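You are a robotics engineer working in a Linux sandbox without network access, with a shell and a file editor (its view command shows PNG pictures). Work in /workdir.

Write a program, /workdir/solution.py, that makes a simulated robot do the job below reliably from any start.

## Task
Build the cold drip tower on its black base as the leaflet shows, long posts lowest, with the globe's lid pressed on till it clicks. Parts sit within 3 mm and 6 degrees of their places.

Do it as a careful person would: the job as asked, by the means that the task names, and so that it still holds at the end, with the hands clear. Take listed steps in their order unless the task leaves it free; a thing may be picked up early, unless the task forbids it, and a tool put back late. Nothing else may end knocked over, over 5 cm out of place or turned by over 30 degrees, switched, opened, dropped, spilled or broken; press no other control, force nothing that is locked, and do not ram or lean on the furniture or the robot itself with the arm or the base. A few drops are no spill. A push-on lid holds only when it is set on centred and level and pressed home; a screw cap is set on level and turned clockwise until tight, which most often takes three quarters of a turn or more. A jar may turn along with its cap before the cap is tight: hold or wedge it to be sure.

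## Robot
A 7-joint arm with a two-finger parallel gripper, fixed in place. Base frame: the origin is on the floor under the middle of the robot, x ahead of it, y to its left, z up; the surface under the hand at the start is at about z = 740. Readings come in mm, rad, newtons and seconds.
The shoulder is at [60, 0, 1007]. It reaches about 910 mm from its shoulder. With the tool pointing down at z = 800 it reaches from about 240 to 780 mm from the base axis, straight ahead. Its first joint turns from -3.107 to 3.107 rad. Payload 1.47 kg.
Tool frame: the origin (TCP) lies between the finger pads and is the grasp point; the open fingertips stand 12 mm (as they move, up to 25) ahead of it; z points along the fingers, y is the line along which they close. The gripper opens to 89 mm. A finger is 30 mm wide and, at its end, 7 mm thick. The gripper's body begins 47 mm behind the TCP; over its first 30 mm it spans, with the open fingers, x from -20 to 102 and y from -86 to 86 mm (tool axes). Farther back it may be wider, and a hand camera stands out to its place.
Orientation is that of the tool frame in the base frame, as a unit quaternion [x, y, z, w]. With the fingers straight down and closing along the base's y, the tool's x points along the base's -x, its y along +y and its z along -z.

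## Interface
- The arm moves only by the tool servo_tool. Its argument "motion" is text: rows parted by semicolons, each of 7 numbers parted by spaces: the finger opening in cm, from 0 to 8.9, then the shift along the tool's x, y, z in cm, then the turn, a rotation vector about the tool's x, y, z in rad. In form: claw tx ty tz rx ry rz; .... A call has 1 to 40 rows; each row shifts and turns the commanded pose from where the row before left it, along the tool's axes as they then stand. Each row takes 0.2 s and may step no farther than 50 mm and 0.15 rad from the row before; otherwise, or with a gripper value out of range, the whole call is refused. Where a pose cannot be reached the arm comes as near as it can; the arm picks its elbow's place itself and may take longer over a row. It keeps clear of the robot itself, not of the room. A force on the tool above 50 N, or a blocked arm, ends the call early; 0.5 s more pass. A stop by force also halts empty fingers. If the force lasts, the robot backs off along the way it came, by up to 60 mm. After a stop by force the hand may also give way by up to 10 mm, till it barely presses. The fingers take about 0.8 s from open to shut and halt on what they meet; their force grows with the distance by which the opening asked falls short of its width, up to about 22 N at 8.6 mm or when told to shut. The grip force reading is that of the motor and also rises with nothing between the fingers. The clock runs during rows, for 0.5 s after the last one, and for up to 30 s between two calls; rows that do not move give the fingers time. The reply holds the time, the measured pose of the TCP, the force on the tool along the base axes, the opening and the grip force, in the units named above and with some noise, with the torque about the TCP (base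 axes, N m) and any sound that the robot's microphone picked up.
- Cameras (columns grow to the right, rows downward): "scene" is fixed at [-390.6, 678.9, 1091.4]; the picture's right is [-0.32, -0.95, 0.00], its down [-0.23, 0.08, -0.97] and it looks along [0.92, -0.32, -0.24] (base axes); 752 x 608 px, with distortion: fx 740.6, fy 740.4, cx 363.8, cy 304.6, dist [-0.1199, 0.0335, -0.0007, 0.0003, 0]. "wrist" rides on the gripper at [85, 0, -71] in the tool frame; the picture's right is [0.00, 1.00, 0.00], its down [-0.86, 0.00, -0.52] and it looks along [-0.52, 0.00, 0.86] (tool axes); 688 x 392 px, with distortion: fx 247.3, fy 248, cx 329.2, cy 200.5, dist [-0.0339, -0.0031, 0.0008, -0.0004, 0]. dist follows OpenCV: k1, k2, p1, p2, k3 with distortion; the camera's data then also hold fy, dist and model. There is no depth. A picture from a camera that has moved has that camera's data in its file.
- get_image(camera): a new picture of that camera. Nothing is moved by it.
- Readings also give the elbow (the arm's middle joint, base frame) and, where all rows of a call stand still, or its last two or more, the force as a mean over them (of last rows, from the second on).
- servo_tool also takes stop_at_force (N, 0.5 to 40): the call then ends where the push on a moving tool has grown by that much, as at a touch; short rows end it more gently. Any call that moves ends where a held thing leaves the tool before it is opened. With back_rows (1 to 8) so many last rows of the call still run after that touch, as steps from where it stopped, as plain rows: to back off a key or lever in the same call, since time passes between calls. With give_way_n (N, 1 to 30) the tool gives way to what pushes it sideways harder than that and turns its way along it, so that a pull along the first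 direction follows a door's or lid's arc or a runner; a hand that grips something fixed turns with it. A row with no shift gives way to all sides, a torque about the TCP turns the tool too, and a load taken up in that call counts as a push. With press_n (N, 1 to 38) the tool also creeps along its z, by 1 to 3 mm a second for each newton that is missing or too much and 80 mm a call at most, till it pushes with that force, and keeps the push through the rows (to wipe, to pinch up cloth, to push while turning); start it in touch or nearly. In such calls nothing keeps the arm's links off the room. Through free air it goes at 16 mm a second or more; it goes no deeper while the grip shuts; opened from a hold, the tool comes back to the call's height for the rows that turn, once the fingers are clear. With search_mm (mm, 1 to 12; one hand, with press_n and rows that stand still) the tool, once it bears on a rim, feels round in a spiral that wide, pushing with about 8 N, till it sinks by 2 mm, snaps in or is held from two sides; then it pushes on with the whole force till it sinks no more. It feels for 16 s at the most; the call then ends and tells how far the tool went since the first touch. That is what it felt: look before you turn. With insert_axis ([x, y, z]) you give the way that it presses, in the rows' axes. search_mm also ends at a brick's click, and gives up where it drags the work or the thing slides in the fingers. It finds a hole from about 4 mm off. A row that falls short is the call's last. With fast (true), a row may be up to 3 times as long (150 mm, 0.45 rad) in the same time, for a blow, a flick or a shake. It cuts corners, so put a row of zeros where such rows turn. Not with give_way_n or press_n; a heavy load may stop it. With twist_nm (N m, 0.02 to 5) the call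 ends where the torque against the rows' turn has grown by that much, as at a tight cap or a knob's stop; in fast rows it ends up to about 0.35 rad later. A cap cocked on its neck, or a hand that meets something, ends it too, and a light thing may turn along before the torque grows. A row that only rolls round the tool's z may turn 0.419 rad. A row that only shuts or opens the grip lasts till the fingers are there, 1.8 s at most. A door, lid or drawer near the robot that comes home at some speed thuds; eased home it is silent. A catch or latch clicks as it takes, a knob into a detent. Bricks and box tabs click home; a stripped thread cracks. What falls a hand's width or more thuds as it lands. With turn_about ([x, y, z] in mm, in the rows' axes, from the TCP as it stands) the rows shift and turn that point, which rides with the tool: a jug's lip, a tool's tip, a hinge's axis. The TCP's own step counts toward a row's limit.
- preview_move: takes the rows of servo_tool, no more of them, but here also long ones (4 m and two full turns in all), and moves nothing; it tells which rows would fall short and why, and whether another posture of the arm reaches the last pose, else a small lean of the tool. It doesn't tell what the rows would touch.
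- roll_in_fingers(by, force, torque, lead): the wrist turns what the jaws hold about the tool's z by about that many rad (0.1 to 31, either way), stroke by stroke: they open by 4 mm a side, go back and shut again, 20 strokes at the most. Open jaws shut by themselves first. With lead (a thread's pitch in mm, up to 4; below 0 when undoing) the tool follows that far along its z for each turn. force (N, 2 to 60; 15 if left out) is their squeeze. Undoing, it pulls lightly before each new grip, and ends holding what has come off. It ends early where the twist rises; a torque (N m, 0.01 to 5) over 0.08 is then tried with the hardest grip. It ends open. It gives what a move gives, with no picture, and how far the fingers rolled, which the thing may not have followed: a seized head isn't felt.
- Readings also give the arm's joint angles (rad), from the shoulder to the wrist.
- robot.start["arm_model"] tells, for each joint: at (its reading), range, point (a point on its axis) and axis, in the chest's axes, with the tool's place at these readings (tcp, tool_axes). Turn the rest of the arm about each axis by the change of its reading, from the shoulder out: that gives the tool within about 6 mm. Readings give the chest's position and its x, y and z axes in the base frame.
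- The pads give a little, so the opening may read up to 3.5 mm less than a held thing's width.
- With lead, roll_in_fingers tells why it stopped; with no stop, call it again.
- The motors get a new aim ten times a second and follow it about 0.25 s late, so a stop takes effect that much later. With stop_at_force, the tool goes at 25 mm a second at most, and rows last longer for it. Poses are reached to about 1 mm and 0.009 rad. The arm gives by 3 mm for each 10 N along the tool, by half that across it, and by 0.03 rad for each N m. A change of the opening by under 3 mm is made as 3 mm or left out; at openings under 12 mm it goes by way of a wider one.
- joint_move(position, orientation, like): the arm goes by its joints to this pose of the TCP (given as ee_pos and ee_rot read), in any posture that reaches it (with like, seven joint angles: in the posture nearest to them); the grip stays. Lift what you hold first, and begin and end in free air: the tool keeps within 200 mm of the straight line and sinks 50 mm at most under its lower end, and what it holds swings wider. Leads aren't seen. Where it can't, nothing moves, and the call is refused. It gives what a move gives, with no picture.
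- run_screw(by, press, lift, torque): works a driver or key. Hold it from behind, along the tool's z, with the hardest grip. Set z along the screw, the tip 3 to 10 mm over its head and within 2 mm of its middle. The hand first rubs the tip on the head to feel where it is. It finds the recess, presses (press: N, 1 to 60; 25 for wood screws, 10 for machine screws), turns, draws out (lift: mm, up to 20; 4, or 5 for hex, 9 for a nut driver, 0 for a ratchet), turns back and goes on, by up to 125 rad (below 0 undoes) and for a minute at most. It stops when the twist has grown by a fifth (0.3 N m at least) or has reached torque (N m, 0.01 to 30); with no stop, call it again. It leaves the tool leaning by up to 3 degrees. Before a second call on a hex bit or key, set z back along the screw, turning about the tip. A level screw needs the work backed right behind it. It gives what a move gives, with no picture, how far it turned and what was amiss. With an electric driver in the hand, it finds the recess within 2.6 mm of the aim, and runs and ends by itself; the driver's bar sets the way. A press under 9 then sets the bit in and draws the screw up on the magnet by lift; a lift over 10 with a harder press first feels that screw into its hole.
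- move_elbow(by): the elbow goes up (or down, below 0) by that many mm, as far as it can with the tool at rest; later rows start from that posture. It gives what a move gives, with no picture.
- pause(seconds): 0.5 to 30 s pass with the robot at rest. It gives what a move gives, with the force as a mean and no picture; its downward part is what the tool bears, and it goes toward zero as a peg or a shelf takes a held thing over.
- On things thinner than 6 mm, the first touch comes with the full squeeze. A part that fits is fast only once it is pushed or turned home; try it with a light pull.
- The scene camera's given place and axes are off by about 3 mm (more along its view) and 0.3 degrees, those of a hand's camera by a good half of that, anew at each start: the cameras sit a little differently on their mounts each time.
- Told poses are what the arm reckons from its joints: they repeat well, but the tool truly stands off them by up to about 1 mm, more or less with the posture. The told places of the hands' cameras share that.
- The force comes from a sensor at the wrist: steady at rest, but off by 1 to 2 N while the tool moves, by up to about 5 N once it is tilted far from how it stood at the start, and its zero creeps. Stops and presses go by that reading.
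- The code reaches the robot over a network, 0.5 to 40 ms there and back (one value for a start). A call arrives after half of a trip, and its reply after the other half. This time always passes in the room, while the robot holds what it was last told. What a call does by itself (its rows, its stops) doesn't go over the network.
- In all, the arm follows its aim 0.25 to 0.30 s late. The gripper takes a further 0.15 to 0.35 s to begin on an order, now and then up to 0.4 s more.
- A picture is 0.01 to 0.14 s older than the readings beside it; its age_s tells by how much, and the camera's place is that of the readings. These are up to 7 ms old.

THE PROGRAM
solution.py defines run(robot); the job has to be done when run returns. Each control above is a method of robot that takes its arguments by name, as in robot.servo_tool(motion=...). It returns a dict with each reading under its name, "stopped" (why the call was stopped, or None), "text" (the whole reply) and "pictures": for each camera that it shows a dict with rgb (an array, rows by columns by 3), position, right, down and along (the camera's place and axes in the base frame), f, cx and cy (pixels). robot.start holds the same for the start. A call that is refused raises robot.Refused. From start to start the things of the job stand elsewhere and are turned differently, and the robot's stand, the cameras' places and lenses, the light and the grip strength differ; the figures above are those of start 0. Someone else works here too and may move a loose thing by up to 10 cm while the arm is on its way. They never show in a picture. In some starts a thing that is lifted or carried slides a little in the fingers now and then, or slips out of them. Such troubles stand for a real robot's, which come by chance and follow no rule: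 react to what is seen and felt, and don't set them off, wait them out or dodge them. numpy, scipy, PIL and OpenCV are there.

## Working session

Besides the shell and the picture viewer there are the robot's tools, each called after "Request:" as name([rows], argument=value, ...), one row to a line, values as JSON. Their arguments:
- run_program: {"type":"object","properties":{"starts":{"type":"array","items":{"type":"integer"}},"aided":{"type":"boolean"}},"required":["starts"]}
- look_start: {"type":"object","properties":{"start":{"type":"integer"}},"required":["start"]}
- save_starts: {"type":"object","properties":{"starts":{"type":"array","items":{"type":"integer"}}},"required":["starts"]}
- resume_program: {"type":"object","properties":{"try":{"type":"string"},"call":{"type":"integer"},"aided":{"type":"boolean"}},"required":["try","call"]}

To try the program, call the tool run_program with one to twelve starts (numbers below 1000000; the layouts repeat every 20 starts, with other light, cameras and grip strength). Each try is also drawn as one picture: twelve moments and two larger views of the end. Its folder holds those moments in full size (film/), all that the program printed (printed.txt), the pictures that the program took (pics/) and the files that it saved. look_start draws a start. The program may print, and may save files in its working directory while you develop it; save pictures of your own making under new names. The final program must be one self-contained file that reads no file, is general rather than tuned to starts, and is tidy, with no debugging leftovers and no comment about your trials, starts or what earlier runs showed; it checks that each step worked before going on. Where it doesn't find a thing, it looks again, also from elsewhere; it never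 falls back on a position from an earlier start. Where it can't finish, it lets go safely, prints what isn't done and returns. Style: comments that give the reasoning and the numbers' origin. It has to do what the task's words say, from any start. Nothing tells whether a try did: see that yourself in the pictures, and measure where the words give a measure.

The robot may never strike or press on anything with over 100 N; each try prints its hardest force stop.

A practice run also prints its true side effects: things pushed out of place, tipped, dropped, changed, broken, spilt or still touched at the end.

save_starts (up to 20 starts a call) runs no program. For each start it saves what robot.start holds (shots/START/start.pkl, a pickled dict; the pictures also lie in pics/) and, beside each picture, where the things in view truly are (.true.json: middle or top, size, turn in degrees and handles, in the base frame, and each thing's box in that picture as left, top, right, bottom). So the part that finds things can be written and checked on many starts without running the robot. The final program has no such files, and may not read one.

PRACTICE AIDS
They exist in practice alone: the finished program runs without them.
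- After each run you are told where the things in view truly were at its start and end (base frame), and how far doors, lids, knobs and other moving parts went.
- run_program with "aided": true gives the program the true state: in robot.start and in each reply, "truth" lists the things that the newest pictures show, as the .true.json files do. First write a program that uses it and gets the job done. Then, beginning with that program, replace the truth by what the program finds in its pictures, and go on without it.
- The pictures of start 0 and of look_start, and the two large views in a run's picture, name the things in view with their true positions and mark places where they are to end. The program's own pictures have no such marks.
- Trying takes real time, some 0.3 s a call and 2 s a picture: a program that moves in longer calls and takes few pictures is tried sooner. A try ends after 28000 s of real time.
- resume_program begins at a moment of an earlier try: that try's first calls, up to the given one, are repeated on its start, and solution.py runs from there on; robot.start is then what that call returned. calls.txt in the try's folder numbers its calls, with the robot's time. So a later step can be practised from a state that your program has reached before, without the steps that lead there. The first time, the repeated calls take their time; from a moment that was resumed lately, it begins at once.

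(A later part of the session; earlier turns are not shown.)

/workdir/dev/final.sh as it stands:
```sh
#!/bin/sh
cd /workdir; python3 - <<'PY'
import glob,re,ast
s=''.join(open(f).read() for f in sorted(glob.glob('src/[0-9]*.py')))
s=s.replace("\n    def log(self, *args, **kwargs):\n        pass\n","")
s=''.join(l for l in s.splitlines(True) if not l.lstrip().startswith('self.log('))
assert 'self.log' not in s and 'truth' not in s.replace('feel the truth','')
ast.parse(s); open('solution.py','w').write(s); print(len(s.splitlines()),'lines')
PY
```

```bash
cd /workdir; cat src/30_find.py
```

```text
# ------------------------------------------------------------------------------------- finding things

CELL = 4.0                # of the maps of the bench
SEEN, SURE = 0.22, 0.42   # a part scores 0.35 to 0.8 where it is, and under 0.15 where there is nothing

# How each kind can come to rest, as (tilt in degrees, height of its lowest point over the bench). Posts stand
# on a 10 mm board, the rod 6 mm up in its stand, and glass may sit in the rack, on a plate or lean on something.
RESTS = {
    'base': [(0, 0)], 'plate': [(0, 0)],
    'long post': [(0, 10)], 'short post': [(0, 10)], 'rod': [(0, 6)],
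    'lid': [(0, 0)], 'spreader': [(0, 0)], 'disc': [(0, 0)],
    'carafe': [(0, 0), (90, 0)],
    'cylinder': [(0, 0), (0, 6), (25, 0), (70, 0)],
    'globe': [(0, 0), (0, 13), (25, 0), (59, 0)],
}
# The further rests of parts that have been dropped or knocked: on their sides or heads, leaning on an edge, or on
# top of the posts' board or a plate (10 and 12 mm high) or the rack (34 mm).
FALLEN = {
    'long post': [(0, 0), (90, 0), (90, 11), (70, 0), (110, 0)],
    'short post': [(0, 0), (90, 0), (90, 11), (70, 0), (110, 0)],
    'rod': [(86, 0), (86, 11)],
    'lid': [(0, 11), (0, 34), (30, 0), (180, 0)], 'spreader': [(0, 11), (0, 34), (30, 0), (180, 0)],
    'disc': [(0, 11), (0, 34)], 'carafe': [(106, 0)], 'cylinder': [(90, 0)],
}


def vote(views, stuff, points):
    """The share of the views that show this stuff at each point."""
    yes, asked = np.zeros(points.shape[:-1]), np.full(points.shape[:-1], 0.1 * len(views))
    for view in views:
        pixels, seen = view.project(points)
        weight = seen * (sample(view.telling(stuff), pixels) / 255)
        yes += np.minimum(sample(view.stuffs[stuff], pixels) / 255, weight)
        asked += weight
    return yes / asked


def bench_map(centre, half):
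    """A square grid of points on the bench."""
    steps = np.arange(-half, half + CELL / 2, CELL)
    x, y = np.meshgrid(centre[0] + steps, centre[1] + steps, indexing='ij')
    return np.stack([x, y, np.full_like(x, BENCH)], -1)


def peaks(score, apart, least, most):
    """The cells of a map's highest separate peaks."""
    tops = np.argwhere((score == ndimage.maximum_filter(score, 2 * int(apart / CELL) + 1)) & (score > least))
    return [tuple(cell) for cell in sorted(tops, key=lambda cell: -score[tuple(cell)])[:most]]


def round_mean(layer, radius):
    size = 2 * int(radius / CELL) + 1
    disc = cv2.getStructuringElement(cv2.MORPH_ELLIPSE, (size, size)).astype(float)
    return cv2.filter2D(layer, -1, disc / disc.sum(), borderType=cv2.BORDER_CONSTANT)


def likeness(thing, views, others):
    """From 0 to 1, how well the thing's silhouette and the patch of its colour cover each other."""
    both, either = 0.0, 100.0
    for view in views:
        if not view.project(thing.middle)[1]:
            continue
        eye = view.pose()[0]
        away = np.linalg.norm(thing.heart - eye)
        own = view.silhouette(thing, thing.shape.bare)
        rim = cv2.dilate(own, np.ones((3, 3), np.uint8), iterations=int(7 * view.focal[0] / away) + 1)
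        x, y, w, h = cv2.boundingRect(rim)
        box = np.s_[y:y + h, x:x + w]
        weight = view.telling(thing.shape.stuff)[box] / 255.0 * rim[box]
        for other in others:
            if other is thing or other.shape.stuff == 'wood':
                continue
            apart = np.linalg.norm(np.cross(unit(thing.middle - eye), other.middle - eye))
            if apart < other.span + thing.span * np.linalg.norm(other.middle - eye) / away:
                covered = view.silhouette(other, other.shape.bare)[box] > 0
                if np.linalg.norm(other.middle - eye) < away and other.shape.stuff != 'glass':
                    weight[covered] = 0
                elif other.shape.stuff == thing.shape.stuff:
                    weight[covered & (own[box] == 0)] = 0
        colour = np.minimum(view.stuffs[thing.shape.stuff][box] / 255.0, weight)
        both += (colour * own[box]).sum()
        either += np.where(own[box], weight, colour).sum()
    if thing.kind == 'disc' and thing.tilt > 1.5:   # on its side only about a quarter of it looks like steel
        return min(4 * both / either, 0.6)
    return both / either


def presence(thing, views, others):
    """From 0 to 1, how well both the edges and the colours in the views speak for a thing just where it is."""
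    outlines = [Edges(thing, view, others, 2) for view in views]
    sure = [edges.pull(np.zeros(len(edges.points)), 1.2)[1] for edges in outlines]
    return float(np.sqrt(sum(map(np.sum, sure)) / max(sum(map(len, sure)), 20) * likeness(thing, views, others)))


def overlaps(thing, other):
    """Whether two things would fill much of the same room."""
    if np.linalg.norm(thing.middle - other.middle) > thing.span + other.span:
        return False
    points = thing.shape.skin(8)
    if thing.shape.radius < 10:   # all the skin of a post can lie on that of another
        points = np.r_[points, points * [0, 0, 1]]
    depth = -other.distance(thing.place(points)).min()
    allowed = 5 if other.kind == 'base' else min(7, max(thing.shape.radius, other.shape.radius) / 3)
    return depth > allowed or np.linalg.norm(thing.middle - other.middle) < 15


def find_yaw(thing, views):
    """Turns a base or plate so that its three pins or holes fall where the ring through them changes colour."""
    angles = np.radians(np.arange(0, 360, 2))
    ring = thing.place(56 * level(angles) + (24 if thing.kind == 'base' else 12) * UP)
    change = np.zeros(len(angles))
    for view in views:
        seen = view.shows(ring)
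        if seen.sum() > 40:
            mixes = sample(view.mixes, view.project(ring)[0])
            around = ndimage.median_filter(mixes, (15, 1), mode='wrap')
            change += seen * np.minimum(np.linalg.norm(mixes - around, axis=1), 3)
    change = ndimage.uniform_filter1d(change.reshape(3, -1).sum(0), 3, mode='wrap')
    thing.axes = thing.axes @ turn_z(angles[np.argmax(change)])


def find_shaft(rod, views, tilts):
    """Turns a rod about its knob to where a thin line of steel leaves that at one of these tilts, if there is one."""
    axes = np.array([turn(tilt * level(np.radians(np.arange(0, 360, 2)))) for tilt in tilts])
    knob = rod.heart
    steel = vote(views, 'steel', knob - np.arange(15, 80, 4)[:, None] * axes[:, :, None, :, 2]).mean(-1)
    line = steel - ndimage.median_filter(steel, (1, 25), mode='wrap')   # broad grey, such as paper, drops out
    if line.max() > 0.18:
        rod.axes = axes[np.unravel_index(np.argmax(line), line.shape)]
        rod.foot += knob - rod.heart
    return line.max() > 0.18


def settle(thing, views, others, reaches=(8, 4, 3)):
    """Fits a thing that rests somewhere, and gives the share of its outline that lies on edges."""
    heights = BENCH + np.array([0] + [lift for tilt, lift in RESTS[thing.kind] if not tilt])
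    yaw = 0.05 * thing.shape.keyed
    if thing.shape.stuff != 'glass' and thing.tilt < 0.1 and np.abs(heights - thing.foot[2]).min() < 0.5:
        return fit([(thing, freedom(5, 0, 0, yaw))], views, others, reaches)[0]
    support = fit([(thing, freedom(5, 3, 0.15, 0.2))], views, others, reaches)[0]
    if thing.tilt > 0.1:   # glass on its 8 mm spout falls over before it leans this far
        return support
    thing.shift(np.r_[0, 0, 0, turn_between(thing.axis, UP)])
    rest = heights[np.argmin(np.abs(heights - thing.foot[2]))]
    known = abs(rest - thing.foot[2]) < 5
    thing.foot[2] = rest if known else thing.foot[2]
    return fit([(thing, freedom(3, 0 if known else 2, 0, yaw))], views, others, (4, 3))[0]


def rated(thing, views, others):
    """Fits a thing and gives it a score from 0 to 1."""
    thing.score = np.sqrt(settle(thing, views, others) * likeness(thing, views, others))
    return thing


def with_best_lean(glass, views, others):
    """The bulk of the globe or the cylinder, round a point 47 mm up, shows far better than the way it leans.
    So all leans about that point are tried, 10 degrees apart."""
    leans = [tilt * level(bearing) for tilt in np.radians(np.arange(10, 70, 10))
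             for bearing in np.arange(0, 2 * np.pi, np.radians(10) / np.sin(tilt))]
    trials = [Thing(glass.kind, glass.foot + 47 * (glass.axis - axes[:, 2]), axes) for axes in turn(leans)]
    trial = rated(max(trials, key=lambda trial: likeness(trial, views, others)), views, others)
    return max(rated(glass, views, others), trial, key=lambda thing: thing.score)


def with_best_end(post, views, others):
    """The long sides of a lying post fix all but its place along its axis and which end is which."""
    trials = [Thing(post.kind, post.middle + slide * post.axis - axes[:, 2] * post.shape.height / 2, axes)
              for axes in (post.axes, post.axes @ turn([np.pi, 0, 0])) for slide in np.arange(-51, 52, 3)]
    return rated(max(trials, key=lambda trial: presence(trial, views, others)), views, others)


def candidates(kind, rests, views, grid, allowed, others, most):
    """Fitted poses of this kind, each with a score, at so many of the spots that show its colour."""
    shape = SHAPES[kind]
    marks = shape.skin(shape.radius / 2.5)
    marks = marks[marks[:, 2] >= shape.bare]
    heart = marks.mean(0)
    marks = (marks[::len(marks) // 70 + 1] - heart) * 0.93
    poses = []   # for each rest: the axes that it can have, and the height of the heart
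    for tilt, lift in rests:
        axes = turn(np.radians(tilt) * level(np.linspace(0, 2 * np.pi, 16 if tilt else 1, endpoint=False)))
        poses.append((axes, BENCH + lift - ((shape.skin(5) - heart) @ axes[0].T)[:, 2].min()))
    score = np.zeros(allowed.shape)
    for height in {round(height / 10) * 10 for _, height in poses}:
        layer = np.zeros(allowed.shape)
        layer[allowed] = vote(views, shape.stuff, grid[allowed] + (height - BENCH) * UP)
        for other in others:
            if other.shape.stuff == shape.stuff:
                layer[other.distance(grid + (height - BENCH) * UP) < 4] = 0
        score = np.maximum(score, round_mean(layer, shape.radius))
    nudges = (bench_map([0, 0], 12) - BENCH * UP).reshape(-1, 3)
    found = []
    for cell in peaks(score * allowed, max(shape.radius, 20), 0.15, most):
        trials = []
        for axes, height in poses:
            hearts = grid[cell] + (height - BENCH) * UP + nudges[::1 if len(axes) == 1 else 2]
            shares = vote(views, shape.stuff, hearts[:, None, None] + marks @ axes.transpose(0, 2, 1)).mean(-1)
            best = shares.max(0)
            bearings = np.flatnonzero((best >= np.roll(best, 1)) & (best >= np.roll(best, -1)))
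            for j in bearings[np.argsort(-best[bearings])][:2]:
                trials.append((best[j], Thing(kind, hearts[np.argmax(shares[:, j])] - axes[j] @ heart, axes[j])))
        for share, thing in trials:
            if share > max(0.2, max(share for share, _ in trials) - 0.12):
                if shape.keyed:
                    settle(thing, views, others, (8,))
                    find_yaw(thing, views)
                if shape.bare and thing.tilt > 0.1 and not find_shaft(thing, views, [thing.tilt]):
                    continue
                found.append(rated(thing, views, others))
    return found


def fallen_discs(views, spots, others):
    """On its side, at 119 degrees, the disc mirrors the bench. Only its stem and the top of its rim gleam, as a T."""
    top = np.array([0, 23.0, 1.5])
    rim = 23 * level(np.radians(np.arange(45, 136, 7.5))) + 1.5 * UP
    gleams = np.r_[np.outer(np.arange(12, 35, 3), UP), rim] - top
    beside = np.array([(x, 0, z) for x in (-14, 14) for z in (20, 35)] + [(x, 32, 1.5) for x in (-12, 0, 12)]) - top
    axes = turn_z(np.radians(np.arange(0, 360, 10))) @ turn([np.radians(119), 0, 0])
    tops = spots + 41 * UP
    tops = tops[np.argsort(-vote(views, 'steel', tops))[:600]]
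    on, off = (vote(views, 'steel', tops[:, None, None] + marks @ axes.transpose(0, 2, 1)).mean(-1)
               for marks in (gleams, beside))
    score, found = on - off, []
    while score.max() > 0.15 and len(found) < 6:
        i, j = np.unravel_index(np.argmax(score), score.shape)
        found.append(rated(Thing('disc', tops[i] - axes[j] @ top, axes[j]), views, others))
        score[np.ix_(np.linalg.norm(tops - tops[i], axis=1) < 25, axes[:, :, 2] @ axes[j, :, 2] > 0.6)] = 0
    return [disc for disc in found if disc.tilt > 1.5]


def leaning_plate(views, spots, others, floor):
    """A plate that stands on its edge on the bench, or has caught on the posts over a floor of the tower, is
    sought all over, then in ever finer steps, where most of it and least of a ring round it falls on walnut."""
    own = [view.ignoring([other for other in others if other.shape.stuff == 'walnut']) for view in views]
    ring = level(np.linspace(0, 2 * np.pi, 16, endpoint=False))
    marks = np.r_[66 * ring, 46 * ring[::2], 26 * ring[::4], 80 * ring]
    weights = np.where(np.linalg.norm(marks, axis=1) < 71, 1.0, -1.0)

    def best_of(poses):
        """A pose is the middle's place, the lowest edge's height over the bench and a turn about a level axis."""
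        tilts = np.linalg.norm(poses[:, 3:], axis=1)
        middles = poses[:, :3] + np.outer(BENCH + 71 * np.sin(tilts) + 6 * np.abs(np.cos(tilts)), UP)
        axes = turn(np.c_[poses[:, 3:], 0 * tilts])
        i = np.argmax(vote(own, 'walnut', middles[:, None] + marks @ axes.transpose(0, 2, 1)) @ weights)
        return poses[i], Thing('plate', middles[i] - 6 * axes[i, :, 2], axes[i])

    walnut = np.max([vote(own, 'walnut', spots + (floor + height) * UP) for height in (20, 45, 70)], 0)
    places = np.unique(np.round(spots[np.argsort(-walnut)[:1500], :2] / 16), axis=0) * 16
    lifts = floor + np.arange(0, 130, 21) if floor else [0]
    leans = np.concatenate([tilt * ring[:, :2] for tilt in (0.3, 0.8, 1.3)])
    pose, plate = best_of(np.array([[*place, lift, *lean] for place in places for lift in lifts for lean in leans]))
    steps = np.array(list(itertools.product((-1, 0, 1), repeat=5))) * [8, 8, 8 * bool(floor), 0.12, 0.12]
    for scale in (1, 1, 1, 0.5, 0.5, 0.25):
        pose, plate = best_of(pose + scale * steps)
    settle(plate, views, others, (8, 4))
    find_yaw(plate, views)
    return [plate] if rated(plate, views, others).score > SURE else []


# Kinds that could be taken for one another are sought together. Large parts come before the small ones of the
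# same colour, and glass, which is the faintest, comes last.
GROUPS = [['base'], ['plate'], ['long post', 'short post'], ['rod'], ['lid'], ['spreader'], ['disc'],
          ['carafe', 'cylinder', 'globe']]


def find_parts(wanted, views, grid, allowed, known, fallen=False, floor=0.0):
    """Finds the wanted kinds, each as often as it is listed, clear of the known things."""
    bases = [thing for thing in known if thing.kind == 'base']

    def rank(thing):
        """The kit is laid out within about 450 mm of its base; what stands farther off may be other people's."""
        return thing.score * (1 - 0.4 * ramp(flat_gap(thing.foot, bases[0].foot), 480, 650) if bases else 1)

    found = []
    for group in GROUPS:
        missing = [kind for kind in wanted if kind in group]
        pool = []
        for kind in dict.fromkeys(missing):
            rests = [(tilt, floor + lift) for tilt, lift in RESTS[kind] + FALLEN.get(kind, []) * fallen]
            paper = [thing for thing in known if thing.kind == 'leaflet' and kind == 'disc']   # it is as grey as steel
            own = [view.ignoring(paper) for view in views] if paper else views
            pool += candidates(kind, rests, own, grid, allowed, known + found, 2 * len(missing) + 2)
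            if fallen and kind == 'disc' and allowed.any() and not floor:
                pool += fallen_discs(own, grid[allowed], known + found)
            if fallen and kind == 'plate' and allowed.any():
                pool += leaning_plate(own, grid[allowed], known + found, floor)
        for thing in sorted(pool, key=rank, reverse=True):
            if rank(thing) > 0.3 and thing.kind in missing and not any(
                    overlaps(thing, other) for other in known + found if other.shape.stuff != 'wood'):
                missing.remove(thing.kind)
                found.append(thing)
    for i, thing in enumerate(found):
        if thing.kind == 'globe':
            found[i] = with_best_lean(thing, views, without(known + found, thing))
        elif thing.kind.endswith('post') and thing.tilt > 0.5:
            found[i] = with_best_end(thing, views, without(known + found, thing))
    return found


def best_match(template, angles, allowed):
    """The score, cell and angle at which a template fits best. template(u, v, angle) gives pairs of a map and
    its weights, for offsets u along and v across the angle."""
    offsets = bench_map([0, 0], 260) - BENCH * UP
    best = (-np.inf, None, None)
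    for angle in angles:
        pairs = template(offsets @ level(angle), offsets @ level(angle + np.pi / 2), angle)
        score = sum(cv2.filter2D(np.float32(layer), -1, np.float32(weights), borderType=cv2.BORDER_CONSTANT)
                    for layer, weights in pairs)
        cell = np.unravel_index(np.argmax(np.where(allowed, score, -np.inf)), score.shape)
        best = max(best, (score[cell], cell, angle), key=lambda match: match[0])
    return best


def find_bench(views, grid):
    """The cells of the map that are on the bench: all that its largest patch of wood encloses."""
    wood = ndimage.binary_opening(round_mean(vote(views, 'wood', grid), 10) > 0.55, iterations=3)
    labels, count = ndimage.label(wood)
    if not count:
        return wood
    cells = np.argwhere(labels == 1 + np.argmax(np.bincount(labels.ravel())[1:]))
    return cv2.fillConvexPoly(np.zeros(wood.shape, np.uint8), cv2.convexHull(cells[:, ::-1].astype(np.int32)), 1) > 0


def find_leaflets(views, grid, bench):
    """Leaflets stand on a straight foot with white behind it and wood before it, and lean back by 30 degrees."""
    wood = vote(views, 'wood', grid)
    white = ndimage.grey_closing(vote(views, 'steel', grid), 9) * (1 - wood)
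    leaflets = []

    def template(u, v, _):
        along = np.abs(u) < 210
        behind, before = along & (v > 0) & (v < 50), along & (v < 0) & (v > -30)
        ends = (np.abs(np.abs(u) - 230) < 20) & (v > 0) & (v < 50)
        return [(white, (behind * 1.0 - before - ends) / behind.sum()), (wood, -1.0 * behind / behind.sum())]

    allowed = ndimage.binary_erosion(bench, iterations=8)   # the grey floor behind the bench's edge looks much the same
    for _ in range(2):
        score, cell, angle = best_match(template, np.radians(np.arange(0, 360, 5)), allowed)
        if score < 0.3:
            break
        score, cell, angle = best_match(template, angle + np.radians(np.arange(-3, 4)), allowed)
        leaflets.append(Thing('leaflet', grid[cell], turn_z(angle) @ turn([-np.radians(28), 0, 0])))
        allowed &= np.linalg.norm(grid - grid[cell], axis=-1) > 400
    return leaflets


def find_rack(views, grid, allowed):
    """The rack is wood on wood, so it is known by the edges of its top and of its two holes."""
    top = grid + SHAPES['rack'].height * UP
    slopes, count = np.zeros((2,) + allowed.shape), np.zeros(allowed.shape)
    for view in views:
        pixels, seen = view.project(top)
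        seen = ndimage.binary_erosion(seen & (sample(view.open, pixels) > 200))
        light = sample(view.mixes, pixels)[..., 2]
        slopes += seen * np.tanh(np.array(np.gradient(light)) / 0.6)
        count += seen
    slopes /= count + 1

    def template(u, v, angle):
        # The top is lighter than the shadow round it and in its holes.
        holes = np.hypot(np.abs(u) - 45, v) - 23
        lit = ramp(np.minimum(np.minimum(95 - np.abs(u), 42.5 - np.abs(v)), holes), -3, 3)
        weights = np.array(np.gradient(lit)) * np.where(holes < 10, 2, 1)
        return zip(slopes, weights / np.abs(weights).sum())

    score, cell, angle = best_match(template, np.radians(np.arange(0, 180, 5)), allowed)
    score, cell, angle = best_match(template, angle + np.radians(np.arange(-3, 4)), allowed)
    return [Thing('rack', grid[cell], turn_z(angle))] if score > 0.2 else []
```

```bash
cd /workdir; sh dev/final.sh; python3 dev/lint.py solution.py | grep -v "unused local"; cp solution.py dev/final_030.py; rm -rf dev/src_030; cp -r src dev/src_030; tail -25 solution.py; ls runs | tail -5; cat dev/ends.py
```

```text
2089 lines
unused globals []
unused methods []
unread attrs set()
long []
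    def finish(self):
        """Leaves the hand empty and well over everything."""
        arm = self.arm
        if self.held:
            try:
                self.put_aside()
            except Trouble:
                if self.held:   # whatever lies under it takes it, so that it does not fall
                    arm.line(np.r_[arm.aim[0][:2], BENCH], step=4, stop_at_force=4)
                    self.let_go(min(arm.width + 12, 89))
        self.travel(*from_polar([340, arm.polar()[1], HIGH, 0, -0.3, 0]), exact=False)


def run(robot):
    job = Job(robot)
    job.build()
    try:
        job.finish()
    except Trouble as trouble:
        print('The hand could not be drawn back:', trouble)
    left = [kind for kind, _, _ in STEPS[max(len(job.tower), 1):]]
    if left:
        print('Not done. Not on the tower:', ', '.join(left) + ('.' if job.clicked else '. The lid has not clicked.'))
    else:
        print('The tower is built.')
028_start246
029_start276
030_start221
031_start261
032_start243
# crops round a point from the wrist pictures after a call number
import sys; from rec import *
def crops(run,point,after,n=4,half=70,sc=2,things=()):
    REC,PICS,CALLS=load(run); ims=[]
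    off,wood=REC[-1]['offset'],REC[-1]['wood']
    for k in sorted(PICS):
        if k<=after: continue
        v=view_of(PICS,k,off,wood)
        if v.shows(np.array(point,float)[None])[0] and np.linalg.norm(v.pose()[0]-point)<420:
            im=draw(v,list(things),sc=sc,around=np.array(point,float),half=half); cv2.putText(im,'%s %d'%(run[-3:],k),(3,14),0,.5,(255,0,0),1); ims.append(im)
            if len(ims)==n: break
    while len(ims)<n: ims.append(np.zeros((2*half*sc,2*half*sc,3),np.uint8))
    return ims
def lastdrop(run):
    L=open('/workdir/runs/%s/log.txt'%run).read().splitlines(); i=max(i for i,l in enumerate(L) if l.startswith('DROP'))
    for l in L[i::-1]:
        t=l.split()
        if t and t[0].isdigit(): return int(t[0])+1
if __name__=='__main__':
    ims=[]
    for s,p in [(220,[180,537,759]),(222,[723,394,771]),(224,[264,519,759]),(233,[575,198,768])]:
        r='020_start%d'%s; ims+=crops(r,p,lastdrop(r))
    mont(ims,4,'/tmp/v/a.png'); ims=[]
    for s,p in [(221,[402,383,795]),(231,[490,357,754]),(232,[457,303,764]),(223,[517,182,749])]:
        r='020_start%d'%s; ims+=crops(r,p,lastdrop(r))
    mont(ims,4,'/tmp/v/b.png')
```

Request:
run_program(starts=[300,301,302,303,304,305,306,307,308,309,310,311], aided=false)

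```text
start 300: the program ran to its end; ended at 1279 s after 633 calls; force stops 0; side effects: none; picture: runs/033_start300/film.png
truly, at the start (base frame, mm): tower base middle [493.0, 339.0, 754.0], turned 66.0 degrees; small carafe middle [784.0, 105.0, 777.0], turned -47.0 degrees; long post middle [114.0, 545.0, 809.0], turned -45.0 degrees; long post middle [156.0, 588.0, 809.0], turned -45.0 degrees; long post middle [199.0, 630.0, 809.0], turned -45.0 degrees; tower plate middle [223.0, 389.0, 746.0], turned 11.0 degrees; short post middle [156.0, 503.0, 791.0], turned -45.0 degrees; short post middle [199.0, 545.0, 791.0], turned -45.0 degrees; short post middle [241.0, 588.0, 791.0], turned -45.0 degrees; tower plate middle [381.0, 544.0, 746.0], turned -108.0 degrees; grounds cylinder middle [314.0, 227.0, 777.0], turned -146.0 degrees; filter disc middle [678.0, 7.0, 757.0], turned 58.0 degrees; drip spreader middle [716.0, 277.0, 748.0], turned -22.0 degrees; water globe middle [672.0, 167.0, 788.0], turned -107.0 degrees; drip valve rod middle [711.0, 67.0, 794.0], turned -45.0 degrees; globe lid middle [572.0, 18.0, 749.0], turned 157.0 degrees
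truly, at the end (base frame, mm): tower base middle [493.0, 339.0, 754.0], turned 66.0 degrees; small carafe middle [494.0, 339.0, 793.0], turned 9.0 degrees; long post middle [539.0, 371.0, 815.0], turned -89.0 degrees; long post middle [443.0, 361.0, 815.0], turned -102.0 degrees; long post middle [498.0, 284.0, 815.0], turned -110.0 degrees; tower plate middle [494.0, 339.0, 940.0], turned -55.0 degrees; short post middle [539.0, 371.0, 905.0], turned -83.0 degrees; short post middle [443.0, 362.0, 905.0], turned -130.0 degrees; short post middle [498.0, 283.0, 905.0], turned -39.0 degrees; tower plate middle [494.0, 338.0, 858.0], turned -175.0 degrees; grounds cylinder middle [494.0, 339.0, 873.0], turned -151.0 degrees; filter disc middle [495.0, 339.0, 884.0], turned 83.0 degrees; drip spreader middle [495.0, 338.0, 912.0], turned -9.0 degrees; water globe middle [494.0, 339.0, 973.0], turned -107.0 degrees; drip valve rod middle [711.0, 67.0, 794.0], turned -45.0 degrees; globe lid middle [537.0, 33.0, 749.0], turned -135.0 degrees
Setback: the long post slipped out of the fingers while on the way
Setback: the globe was not where it had been seen
Setback: the short post slipped out of the fingers while on the way
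Setback: the plate slipped out of the fingers while on the way
Setback: the plate slipped out of the fingers while on the way
Setback: the globe did not go into its place
Setback: the globe did not go into its place
Setback: the lid slipped out of the fingers while on the way
Setback: there is no way to take the lid
Setback: there is no way to take the lid
Setback: there is no way to take the lid
Setback: there is no way to take the lid
Setback: there is no way to take the lid
Setback: there is no way to take the lid
Setback: there is no way to take the lid
Setback: there is no way to take the lid
Not done. Not on the tower: lid, rod. The lid has not clicked.

start 301: the program ran to its end; ended at 639 s after 345 calls; force stops 0; side effects: none; picture: runs/033_start301/film.png
truly, at the start (base frame, mm): tower base middle [381.0, 323.0, 754.0], turned -21.0 degrees; small carafe middle [645.0, 200.0, 777.0], turned 82.0 degrees; long post middle [78.0, 581.0, 809.0], turned -45.0 degrees; long post middle [121.0, 623.0, 809.0], turned -45.0 degrees; long post middle [163.0, 665.0, 809.0], turned -45.0 degrees; tower plate middle [168.0, 421.0, 746.0], turned 44.0 degrees; short post middle [121.0, 538.0, 791.0], turned -45.0 degrees; short post middle [163.0, 581.0, 791.0], turned -45.0 degrees; short post middle [206.0, 623.0, 791.0], turned -45.0 degrees; tower plate middle [383.0, 657.0, 746.0], turned -25.0 degrees; grounds cylinder middle [555.0, 411.0, 777.0], turned 48.0 degrees; filter disc middle [539.0, 55.0, 757.0], turned 60.0 degrees; drip spreader middle [732.0, 128.0, 748.0], turned -49.0 degrees; water globe middle [580.0, 291.0, 801.0], turned -45.0 degrees; drip valve rod middle [675.0, 103.0, 794.0], turned -45.0 degrees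; globe lid middle [478.0, 116.0, 749.0], turned 21.0 degrees
truly, at the end (base frame, mm): tower base middle [381.0, 323.0, 754.0], turned -21.0 degrees; small carafe middle [381.0, 322.0, 793.0], turned -92.0 degrees; long post middle [401.0, 375.0, 815.0], turned -86.0 degrees; long post middle [327.0, 315.0, 815.0], turned -76.0 degrees; long post middle [416.0, 281.0, 815.0], turned -86.0 degrees; tower plate middle [382.0, 324.0, 940.0], turned -21.0 degrees; short post middle [417.0, 281.0, 905.0], turned -156.0 degrees; short post middle [401.0, 376.0, 905.0], turned -75.0 degrees; short post middle [327.0, 315.0, 905.0], turned -95.0 degrees; tower plate middle [381.0, 324.0, 858.0], turned -141.0 degrees; grounds cylinder middle [381.0, 324.0, 873.0], turned 58.0 degrees; filter disc middle [382.0, 325.0, 884.0], turned 105.0 degrees; drip spreader middle [382.0, 324.0, 912.0], turned 9.0 degrees; water globe middle [382.0, 323.0, 973.0], turned -26.0 degrees; drip valve rod middle [382.0, 323.0, 1000.0], turned -6.0 degrees; globe lid middle [382.0, 323.0, 1023.0], turned 49.0 degrees
Setback: the carafe slipped out of the fingers while on the way
Setback: the disc was not where it had been seen
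Setback: the lid slipped out of the fingers while on the way
The tower is built.

start 302: the program ran to its end; ended at 173 s after 100 calls; force stops 0; side effects: none; picture: runs/033_start302/film.png
truly, at the start (base frame, mm): tower base middle [492.0, 409.0, 754.0], turned -57.0 degrees; small carafe middle [805.0, 229.0, 777.0], turned -110.0 degrees; long post middle [149.0, 581.0, 809.0], turned -45.0 degrees; long post middle [192.0, 623.0, 809.0], turned -45.0 degrees; long post middle [234.0, 665.0, 809.0], turned -45.0 degrees; tower plate middle [268.0, 332.0, 746.0], turned 150.0 degrees; short post middle [192.0, 538.0, 791.0], turned -45.0 degrees; short post middle [234.0, 581.0, 791.0], turned -45.0 degrees; short post middle [276.0, 623.0, 791.0], turned -45.0 degrees; tower plate middle [420.0, 625.0, 746.0], turned -39.0 degrees; grounds cylinder middle [572.0, 23.0, 777.0], turned 97.0 degrees; filter disc middle [395.0, 234.0, 757.0], turned -120.0 degrees; drip spreader middle [710.0, 37.0, 748.0], turned 88.0 degrees; water globe middle [658.0, 160.0, 788.0], turned 97.0 degrees; drip valve rod middle [746.0, 103.0, 794.0], turned -45.0 degrees; globe lid middle [496.0, 110.0, 749.0], turned -124.0 degrees
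truly, at the end (base frame, mm): tower base middle [492.0, 409.0, 754.0], turned -57.0 degrees; small carafe middle [805.0, 229.0, 777.0], turned -110.0 degrees; long post middle [149.0, 581.0, 809.0], turned -45.0 degrees; long post middle [192.0, 623.0, 809.0], turned -45.0 degrees; long post middle [234.0, 665.0, 809.0], turned -45.0 degrees; tower plate middle [268.0, 332.0, 746.0], turned 150.0 degrees; short post middle [192.0, 538.0, 791.0], turned -45.0 degrees; short post middle [234.0, 581.0, 791.0], turned -45.0 degrees; short post middle [276.0, 623.0, 791.0], turned -45.0 degrees; tower plate middle [420.0, 625.0, 746.0], turned -39.0 degrees; grounds cylinder middle [572.0, 23.0, 777.0], turned 97.0 degrees; filter disc middle [395.0, 234.0, 757.0], turned -120.0 degrees; drip spreader middle [710.0, 37.0, 748.0], turned 88.0 degrees; water globe middle [658.0, 160.0, 788.0], turned 97.0 degrees; drip valve rod middle [746.0, 103.0, 794.0], turned -45.0 degrees; globe lid middle [496.0, 110.0, 749.0], turned -124.0 degrees
Setback: the base is not to be seen
Setback: the base is not to be seen
Setback: the base is not to be seen
Setback: the base is not to be seen
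Setback: the base is not to be seen
Setback: the base is not to be seen
Setback: the base is not to be seen
Setback: the base is not to be seen
Setback: the base is not to be seen
Not done. Not on the tower: carafe, long post, long post, long post, plate, cylinder, disc, spreader, short post, short post, short post, plate, globe, lid, rod. The lid has not clicked.

start 303: the program ran to its end; ended at 545 s after 303 calls; force stops 0; side effects: none; picture: runs/033_start303/film.png
truly, at the start (base frame, mm): tower base middle [408.0, 207.0, 754.0], turned -170.0 degrees; small carafe middle [792.0, 85.0, 777.0], turned 23.0 degrees; long post middle [149.0, 510.0, 809.0], turned -45.0 degrees; long post middle [192.0, 552.0, 809.0], turned -45.0 degrees; long post middle [234.0, 595.0, 809.0], turned -45.0 degrees; tower plate middle [291.0, 398.0, 746.0], turned 32.0 degrees; short post middle [192.0, 467.0, 791.0], turned -45.0 degrees; short post middle [234.0, 510.0, 791.0], turned -45.0 degrees; short post middle [276.0, 552.0, 791.0], turned -45.0 degrees; tower plate middle [483.0, 470.0, 746.0], turned 54.0 degrees; grounds cylinder middle [557.0, 294.0, 777.0], turned -103.0 degrees; filter disc middle [500.0, 74.0, 757.0], turned -117.0 degrees; drip spreader middle [588.0, -53.0, 748.0], turned 85.0 degrees; water globe middle [655.0, 54.0, 778.0], turned -31.0 degrees; drip valve rod middle [746.0, 32.0, 794.0], turned -45.0 degrees; globe lid middle [768.0, -24.0, 749.0], turned -120.0 degrees
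truly, at the end (base frame, mm): tower base middle [408.0, 207.0, 754.0], turned -170.0 degrees; small carafe middle [408.0, 208.0, 793.0], turned -6.0 degrees; long post middle [450.0, 243.0, 815.0], turned -95.0 degrees; long post middle [356.0, 226.0, 816.0], turned -105.0 degrees; long post middle [417.0, 153.0, 815.0], turned -95.0 degrees; tower plate middle [408.0, 207.0, 940.0], turned -50.0 degrees; short post middle [450.0, 243.0, 905.0], turned -85.0 degrees; short post middle [355.0, 227.0, 905.0], turned -115.0 degrees; short post middle [417.0, 153.0, 905.0], turned -35.0 degrees; tower plate middle [408.0, 207.0, 858.0], turned 70.0 degrees; grounds cylinder middle [408.0, 208.0, 873.0], turned -103.0 degrees; filter disc middle [409.0, 209.0, 884.0], turned -101.0 degrees; drip spreader middle [408.0, 209.0, 912.0], turned 125.0 degrees; water globe middle [408.0, 208.0, 973.0], turned 15.0 degrees; drip valve rod middle [408.0, 208.0, 1000.0], turned -15.0 degrees; globe lid middle [408.0, 208.0, 1023.0], turned -143.0 degrees
The tower is built.

start 304: the program ran to its end; ended at 569 s after 318 calls; force stops 0; side effects: none; picture: runs/033_start304/film.png
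truly, at the start (base frame, mm): tower base middle [534.0, 232.0, 754.0], turned -60.0 degrees; small carafe middle [823.0, -110.0, 777.0], turned 65.0 degrees; long post middle [184.0, 475.0, 809.0], turned -45.0 degrees; long post middle [227.0, 517.0, 809.0], turned -45.0 degrees; long post middle [269.0, 559.0, 809.0], turned -45.0 degrees; tower plate middle [362.0, 338.0, 746.0], turned -47.0 degrees; short post middle [227.0, 432.0, 791.0], turned -45.0 degrees; short post middle [269.0, 475.0, 791.0], turned -45.0 degrees; short post middle [312.0, 517.0, 791.0], turned -45.0 degrees; tower plate middle [511.0, 553.0, 746.0], turned 7.0 degrees; grounds cylinder middle [623.0, 121.0, 783.0], turned -45.0 degrees; filter disc middle [864.0, 5.0, 757.0], turned 174.0 degrees; drip spreader middle [457.0, 107.0, 748.0], turned -138.0 degrees; water globe middle [607.0, 405.0, 788.0], turned -76.0 degrees; drip valve rod middle [782.0, -3.0, 794.0], turned -45.0 degrees; globe lid middle [530.0, 19.0, 749.0], turned 156.0 degrees
truly, at the end (base frame, mm): tower base middle [534.0, 232.0, 754.0], turned -60.0 degrees; small carafe middle [535.0, 231.0, 793.0], turned 55.0 degrees; long post middle [583.0, 259.0, 815.0], turned -95.0 degrees; long post middle [487.0, 260.0, 815.0], turned -65.0 degrees; long post middle [534.0, 176.0, 815.0], turned -105.0 degrees; tower plate middle [535.0, 232.0, 940.0], turned -60.0 degrees; short post middle [583.0, 259.0, 905.0], turned -85.0 degrees; short post middle [487.0, 260.0, 905.0], turned -115.0 degrees; short post middle [534.0, 176.0, 905.0], turned -35.0 degrees; tower plate middle [535.0, 232.0, 858.0], turned -60.0 degrees; grounds cylinder middle [535.0, 231.0, 873.0], turned -5.0 degrees; filter disc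 middle [536.0, 232.0, 884.0], turned 164.0 degrees; drip spreader middle [536.0, 231.0, 912.0], turned -119.0 degrees; water globe middle [535.0, 231.0, 973.0], turned -66.0 degrees; drip valve rod middle [534.0, 231.0, 1000.0], turned -16.0 degrees; globe lid middle [535.0, 231.0, 1023.0], turned -173.0 degrees
The tower is built.

start 305: the program ran to its end; ended at 569 s after 324 calls; force stops 0; side effects: none; picture: runs/033_start305/film.png
truly, at the start (base frame, mm): tower base middle [565.0, 12.0, 754.0], turned 18.0 degrees; small carafe middle [425.0, -195.0, 777.0], turned -15.0 degrees; long post middle [416.0, 455.0, 809.0], turned -90.0 degrees; long post middle [476.0, 455.0, 809.0], turned -90.0 degrees; long post middle [536.0, 455.0, 809.0], turned -90.0 degrees; tower plate middle [433.0, 224.0, 746.0], turned -75.0 degrees; short post middle [416.0, 395.0, 791.0], turned -90.0 degrees; short post middle [476.0, 395.0, 791.0], turned -90.0 degrees; short post middle [536.0, 395.0, 791.0], turned -90.0 degrees; tower plate middle [667.0, 252.0, 746.0], turned -39.0 degrees; grounds cylinder middle [386.0, -297.0, 777.0], turned 41.0 degrees; filter disc middle [415.0, -44.0, 757.0], turned 44.0 degrees; drip spreader middle [605.0, -396.0, 748.0], turned -35.0 degrees; water globe middle [550.0, 209.0, 788.0], turned -119.0 degrees; drip valve rod middle [500.0, -305.0, 794.0], turned -90.0 degrees; globe lid middle [367.0, 40.0, 749.0], turned 174.0 degrees
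truly, at the end (base frame, mm): tower base middle [565.0, 12.0, 754.0], turned 18.0 degrees; small carafe middle [566.0, 13.0, 793.0], turned 13.0 degrees; long post middle [548.0, 65.0, 815.0], turned -122.0 degrees; long post middle [529.0, -29.0, 815.0], turned -162.0 degrees; long post middle [619.0, 1.0, 815.0], turned -131.0 degrees; tower plate middle [565.0, 13.0, 940.0], turned -101.0 degrees; short post middle [620.0, 1.0, 905.0], turned -142.0 degrees; short post middle [548.0, 65.0, 905.0], turned 178.0 degrees; short post middle [528.0, -29.0, 905.0], turned -102.0 degrees; tower plate middle [566.0, 12.0, 858.0], turned -102.0 degrees; grounds cylinder middle [566.0, 13.0, 873.0], turned 80.0 degrees; filter disc middle [567.0, 13.0, 884.0], turned 102.0 degrees; drip spreader middle [566.0, 13.0, 912.0], turned -17.0 degrees; water globe middle [566.0, 13.0, 973.0], turned -141.0 degrees; drip valve rod middle [565.0, 14.0, 1000.0], turned -61.0 degrees; globe lid middle [566.0, 13.0, 1023.0], turned 153.0 degrees
Setback: the cylinder did not go into its place
The tower is built.

start 306: the program ran to its end; ended at 505 s after 285 calls; force stops 0; side effects: none; picture: runs/033_start306/film.png
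truly, at the start (base frame, mm): tower base middle [526.0, -2.0, 754.0], turned -94.0 degrees; small carafe middle [589.0, -257.0, 777.0], turned 106.0 degrees; long post middle [466.0, 405.0, 809.0], turned -90.0 degrees; long post middle [526.0, 405.0, 809.0], turned -90.0 degrees; long post middle [586.0, 405.0, 809.0], turned -90.0 degrees; tower plate middle [456.0, 218.0, 746.0], turned -72.0 degrees; short post middle [466.0, 345.0, 791.0], turned -90.0 degrees; short post middle [526.0, 345.0, 791.0], turned -90.0 degrees; short post middle [586.0, 345.0, 791.0], turned -90.0 degrees; tower plate middle [725.0, 179.0, 746.0], turned -17.0 degrees; grounds cylinder middle [665.0, -49.0, 777.0], turned -94.0 degrees; filter disc middle [481.0, -336.0, 757.0], turned -127.0 degrees; drip spreader middle [650.0, -434.0, 748.0], turned 100.0 degrees; water globe middle [349.0, -165.0, 788.0], turned -37.0 degrees; drip valve rod middle [550.0, -355.0, 794.0], turned -90.0 degrees; globe lid middle [376.0, -16.0, 749.0], turned 27.0 degrees
truly, at the end (base frame, mm): tower base middle [526.0, -2.0, 754.0], turned -94.0 degrees; small carafe middle [526.0, -2.0, 793.0], turned 132.0 degrees; long post middle [581.0, -6.0, 815.0], turned -134.0 degrees; long post middle [503.0, 48.0, 815.0], turned -125.0 degrees; long post middle [495.0, -47.0, 815.0], turned -144.0 degrees; tower plate middle [527.0, -2.0, 940.0], turned 146.0 degrees; short post middle [582.0, -6.0, 905.0], turned -135.0 degrees; short post middle [503.0, 48.0, 905.0], turned -175.0 degrees; short post middle [495.0, -48.0, 905.0], turned -84.0 degrees; tower plate middle [526.0, -2.0, 858.0], turned -94.0 degrees; grounds cylinder middle [527.0, -1.0, 873.0], turned -98.0 degrees; filter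 disc middle [526.0, -2.0, 884.0], turned -91.0 degrees; drip spreader middle [526.0, -1.0, 912.0], turned 126.0 degrees; water globe middle [526.0, -2.0, 973.0], turned -12.0 degrees; drip valve rod middle [526.0, -2.0, 1001.0], turned -55.0 degrees; globe lid middle [526.0, -2.0, 1024.0], turned 63.0 degrees
The tower is built.

start 307: the program ran to its end; ended at 714 s after 374 calls; force stops 0; side effects: none; picture: runs/033_start307/film.png
truly, at the start (base frame, mm): tower base middle [553.0, 434.0, 754.0], turned -6.0 degrees; small carafe middle [665.0, 192.0, 777.0], turned 22.0 degrees; long post middle [184.0, 616.0, 809.0], turned -45.0 degrees; long post middle [227.0, 658.0, 809.0], turned -45.0 degrees; long post middle [269.0, 701.0, 809.0], turned -45.0 degrees; tower plate middle [260.0, 451.0, 746.0], turned -43.0 degrees; short post middle [227.0, 574.0, 791.0], turned -45.0 degrees; short post middle [269.0, 616.0, 791.0], turned -45.0 degrees; short post middle [312.0, 658.0, 791.0], turned -45.0 degrees; tower plate middle [401.0, 601.0, 746.0], turned 41.0 degrees; grounds cylinder middle [372.0, 370.0, 777.0], turned -137.0 degrees; filter disc middle [824.0, 180.0, 757.0], turned 95.0 degrees; drip spreader middle [510.0, 186.0, 748.0], turned 84.0 degrees; water globe middle [687.0, 326.0, 801.0], turned -45.0 degrees; drip valve rod middle [781.0, 138.0, 794.0], turned -45.0 degrees; globe lid middle [581.0, 107.0, 749.0], turned -73.0 degrees
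truly, at the end (base frame, mm): tower base middle [553.0, 434.0, 754.0], turned -6.0 degrees; small carafe middle [554.0, 434.0, 793.0], turned 36.0 degrees; long post middle [559.0, 489.0, 815.0], turned -80.0 degrees; long post middle [503.0, 412.0, 815.0], turned -51.0 degrees; long post middle [598.0, 402.0, 815.0], turned -115.0 degrees; tower plate middle [554.0, 434.0, 940.0], turned -6.0 degrees; short post middle [599.0, 402.0, 905.0], turned -92.0 degrees; short post middle [560.0, 490.0, 905.0], turned -61.0 degrees; short post middle [503.0, 412.0, 905.0], turned -81.0 degrees; tower plate middle [554.0, 434.0, 858.0], turned -6.0 degrees; grounds cylinder middle [553.0, 434.0, 873.0], turned -142.0 degrees; filter disc middle [553.0, 434.0, 884.0], turned -131.0 degrees; drip spreader middle [553.0, 435.0, 912.0], turned 63.0 degrees; water globe middle [553.0, 435.0, 973.0], turned -30.0 degrees; drip valve rod middle [553.0, 434.0, 1001.0], turned -30.0 degrees; globe lid middle [553.0, 435.0, 1024.0], turned 12.0 degrees
Setback: the long post slid 26 mm in the fingers
Setback: the long post was not where it had been seen
Setback: the plate slipped out of the fingers while lifting it
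Setback: the plate did not go into its place
The tower is built.

start 308: the program ran to its end; ended at 670 s after 398 calls; force stops 0; side effects: none; picture: runs/033_start308/film.png
truly, at the start (base frame, mm): tower base middle [358.0, 355.0, 754.0], turned -42.0 degrees; small carafe middle [479.0, 55.0, 777.0], turned -87.0 degrees; long post middle [43.0, 616.0, 809.0], turned -45.0 degrees; long post middle [85.0, 658.0, 809.0], turned -45.0 degrees; long post middle [128.0, 701.0, 809.0], turned -45.0 degrees; tower plate middle [140.0, 422.0, 746.0], turned -6.0 degrees; short post middle [85.0, 573.0, 791.0], turned -45.0 degrees; short post middle [128.0, 616.0, 791.0], turned -45.0 degrees; short post middle [170.0, 658.0, 791.0], turned -45.0 degrees; tower plate middle [297.0, 583.0, 746.0], turned 153.0 degrees; grounds cylinder middle [555.0, 154.0, 777.0], turned 151.0 degrees; filter disc middle [419.0, 223.0, 757.0], turned 124.0 degrees; drip spreader middle [589.0, 1.0, 748.0], turned -76.0 degrees; water globe middle [658.0, 265.0, 788.0], turned -157.0 degrees; drip valve rod middle [640.0, 138.0, 794.0], turned -45.0 degrees; globe lid middle [503.0, 516.0, 749.0], turned -57.0 degrees
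truly, at the end (base frame, mm): tower base middle [358.0, 355.0, 754.0], turned -42.0 degrees; small carafe middle [359.0, 354.0, 793.0], turned -58.0 degrees; long post middle [395.0, 397.0, 815.0], turned -86.0 degrees; long post middle [304.0, 366.0, 815.0], turned -77.0 degrees; long post middle [376.0, 303.0, 815.0], turned -87.0 degrees; tower plate middle [358.0, 355.0, 940.0], turned -41.0 degrees; short post middle [376.0, 303.0, 905.0], turned -47.0 degrees; short post middle [395.0, 397.0, 905.0], turned -77.0 degrees; short post middle [305.0, 366.0, 905.0], turned -117.0 degrees; tower plate middle [358.0, 355.0, 858.0], turned 78.0 degrees; grounds cylinder middle [358.0, 356.0, 873.0], turned 180.0 degrees; filter disc middle [359.0, 356.0, 884.0], turned 132.0 degrees; drip spreader middle [358.0, 356.0, 912.0], turned -8.0 degrees; water globe middle [358.0, 355.0, 973.0], turned -128.0 degrees; drip valve rod middle [358.0, 354.0, 1000.0], turned -6.0 degrees; globe lid middle [358.0, 355.0, 1023.0], turned -149.0 degrees
Setback: the fingers shut to 0 mm at the plate
Setback: the lid did not go into its place
The tower is built.

start 309: the program ran to its end; ended at 916 s after 481 calls; force stops 0; side effects: none; picture: runs/033_start309/film.png
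truly, at the start (base frame, mm): tower base middle [489.0, 403.0, 754.0], turned -45.0 degrees; small carafe middle [490.0, 131.0, 777.0], turned -79.0 degrees; long post middle [78.0, 581.0, 809.0], turned -45.0 degrees; long post middle [121.0, 623.0, 809.0], turned -45.0 degrees; long post middle [163.0, 665.0, 809.0], turned -45.0 degrees; tower plate middle [305.0, 284.0, 746.0], turned -152.0 degrees; short post middle [121.0, 538.0, 791.0], turned -45.0 degrees; short post middle [163.0, 581.0, 791.0], turned -45.0 degrees; short post middle [206.0, 623.0, 791.0], turned -45.0 degrees; tower plate middle [356.0, 553.0, 746.0], turned -138.0 degrees; grounds cylinder middle [669.0, 178.0, 777.0], turned 147.0 degrees; filter disc middle [759.0, 121.0, 757.0], turned -178.0 degrees; drip spreader middle [358.0, 137.0, 748.0], turned -32.0 degrees; water globe middle [580.0, 291.0, 801.0], turned -45.0 degrees; drip valve rod middle [675.0, 103.0, 794.0], turned -45.0 degrees; globe lid middle [516.0, 9.0, 749.0], turned -120.0 degrees
truly, at the end (base frame, mm): tower base middle [489.0, 403.0, 754.0], turned -45.0 degrees; small carafe middle [489.0, 403.0, 793.0], turned 147.0 degrees; long post middle [528.0, 442.0, 815.0], turned -90.0 degrees; long post middle [436.0, 417.0, 815.0], turned -70.0 degrees; long post middle [504.0, 350.0, 815.0], turned -100.0 degrees; tower plate middle [489.0, 403.0, 940.0], turned -165.0 degrees; short post middle [528.0, 443.0, 905.0], turned -80.0 degrees; short post middle [435.0, 418.0, 905.0], turned -119.0 degrees; short post middle [504.0, 350.0, 905.0], turned -40.0 degrees; tower plate middle [489.0, 403.0, 858.0], turned -165.0 degrees; grounds cylinder middle [488.0, 402.0, 873.0], turned 156.0 degrees;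 filter disc middle [488.0, 402.0, 884.0], turned -144.0 degrees; drip spreader middle [488.0, 402.0, 912.0], turned -6.0 degrees; water globe middle [489.0, 404.0, 973.0], turned -71.0 degrees; drip valve rod middle [489.0, 404.0, 1000.0], turned -10.0 degrees; globe lid middle [489.0, 404.0, 1023.0], turned -135.0 degrees
Setback: the fingers shut to 0 mm at the carafe
Setback: the carafe slipped out of the fingers while on the way
Setback: the carafe slipped out of the fingers while lifting it
Setback: the carafe did not go into its place
Setback: the plate slipped out of the fingers while lifting it
Setback: the plate slipped out of the fingers while on the way
Setback: the short post slid 24 mm in the fingers
The tower is built.

start 310: the program ran to its end; ended at 529 s after 303 calls; force stops 0; side effects: none; picture: runs/033_start310/film.png
truly, at the start (base frame, mm): tower base middle [453.0, 398.0, 754.0], turned -29.0 degrees; small carafe middle [683.0, 212.0, 777.0], turned 59.0 degrees; long post middle [78.0, 581.0, 809.0], turned -45.0 degrees; long post middle [121.0, 623.0, 809.0], turned -45.0 degrees; long post middle [163.0, 665.0, 809.0], turned -45.0 degrees; tower plate middle [151.0, 417.0, 746.0], turned -49.0 degrees; short post middle [121.0, 538.0, 791.0], turned -45.0 degrees; short post middle [163.0, 581.0, 791.0], turned -45.0 degrees; short post middle [206.0, 623.0, 791.0], turned -45.0 degrees; tower plate middle [287.0, 548.0, 746.0], turned 131.0 degrees; grounds cylinder middle [330.0, 271.0, 777.0], turned 141.0 degrees; filter disc middle [478.0, 52.0, 757.0], turned -64.0 degrees; drip spreader middle [535.0, 123.0, 748.0], turned -150.0 degrees; water globe middle [580.0, 291.0, 801.0], turned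 -45.0 degrees; drip valve rod middle [675.0, 103.0, 794.0], turned -45.0 degrees; globe lid middle [276.0, 338.0, 749.0], turned 22.0 degrees
truly, at the end (base frame, mm): tower base middle [453.0, 398.0, 754.0], turned -29.0 degrees; small carafe middle [453.0, 399.0, 793.0], turned 80.0 degrees; long post middle [480.0, 446.0, 815.0], turned -85.0 degrees; long post middle [398.0, 398.0, 815.0], turned -84.0 degrees; long post middle [481.0, 351.0, 816.0], turned -74.0 degrees; tower plate middle [453.0, 398.0, 940.0], turned -149.0 degrees; short post middle [480.0, 447.0, 905.0], turned -74.0 degrees; short post middle [398.0, 398.0, 905.0], turned -105.0 degrees; short post middle [482.0, 350.0, 905.0], turned -25.0 degrees; tower plate middle [453.0, 398.0, 858.0], turned 91.0 degrees; grounds cylinder middle [453.0, 399.0, 873.0], turned 132.0 degrees; filter disc middle [453.0, 400.0, 884.0], turned -28.0 degrees; drip spreader middle [453.0, 399.0, 912.0], turned -79.0 degrees; water globe middle [453.0, 397.0, 973.0], turned -24.0 degrees; drip valve rod middle [452.0, 397.0, 1000.0], turned -15.0 degrees; globe lid middle [453.0, 397.0, 1023.0], turned 12.0 degrees
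Setback: the fingers shut to 0 mm at the disc
The tower is built.

start 311: the program ran to its end; ended at 1303 s after 780 calls; force stops 0; side effects: none; picture: runs/033_start311/film.png
truly, at the start (base frame, mm): tower base middle [376.0, 337.0, 754.0], turned 9.0 degrees; small carafe middle [585.0, 159.0, 777.0], turned 145.0 degrees; long post middle [114.0, 616.0, 809.0], turned -45.0 degrees; long post middle [156.0, 658.0, 809.0], turned -45.0 degrees; long post middle [199.0, 701.0, 809.0], turned -45.0 degrees; tower plate middle [215.0, 475.0, 746.0], turned -37.0 degrees; short post middle [156.0, 573.0, 791.0], turned -45.0 degrees; short post middle [199.0, 616.0, 791.0], turned -45.0 degrees; short post middle [241.0, 658.0, 791.0], turned -45.0 degrees; tower plate middle [494.0, 570.0, 746.0], turned 133.0 degrees; grounds cylinder middle [715.0, 261.0, 777.0], turned -17.0 degrees; filter disc middle [590.0, 388.0, 757.0], turned 5.0 degrees; drip spreader middle [715.0, 14.0, 748.0], turned -168.0 degrees; water globe middle [484.0, 505.0, 800.0], turned 86.0 degrees; drip valve rod middle [711.0, 138.0, 794.0], turned -45.0 degrees; globe lid middle [413.0, 150.0, 749.0], turned 145.0 degrees
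truly, at the end (base frame, mm): tower base middle [376.0, 337.0, 754.0], turned 9.0 degrees; small carafe middle [376.0, 336.0, 793.0], turned 164.0 degrees; long post middle [368.0, 391.0, 815.0], turned -67.0 degrees; long post middle [333.0, 302.0, 815.0], turned -56.0 degrees; long post middle [428.0, 317.0, 815.0], turned -116.0 degrees; tower plate middle [399.0, 723.0, 746.0], turned -67.0 degrees; short post middle [368.0, 391.0, 905.0], turned -46.0 degrees; short post middle [333.0, 302.0, 905.0], turned -76.0 degrees; short post middle [428.0, 316.0, 905.0], turned -107.0 degrees; tower plate middle [376.0, 337.0, 858.0], turned 128.0 degrees; grounds cylinder middle [376.0, 336.0, 873.0], turned 8.0 degrees; filter disc middle [376.0, 336.0, 884.0], turned -83.0 degrees; drip spreader middle [375.0, 336.0, 912.0], turned -120.0 degrees; water globe middle [471.0, 439.0, 782.0], turned -37.0 degrees; drip valve rod middle [711.0, 138.0, 794.0], turned -45.0 degrees; globe lid middle [413.0, 150.0, 749.0], turned 145.0 degrees
Setback: the globe slipped out of the fingers while lifting it
Setback: the disc did not go into its place
Setback: the short post slid 24 mm in the fingers
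Setback: the plate slipped out of the fingers while on the way
Setback: the plate did not go into its place
Setback: the plate is not in its seat
Setback: the plate did not go into its place
Setback: the plate did not go into its place
Setback: there is no way to take the plate
Setback: the plate did not go into its place
Setback: the plate is not in its seat
Setback: the plate did not go into its place
Not done. Not on the tower: plate, globe, lid, rod. The lid has not clicked.
```

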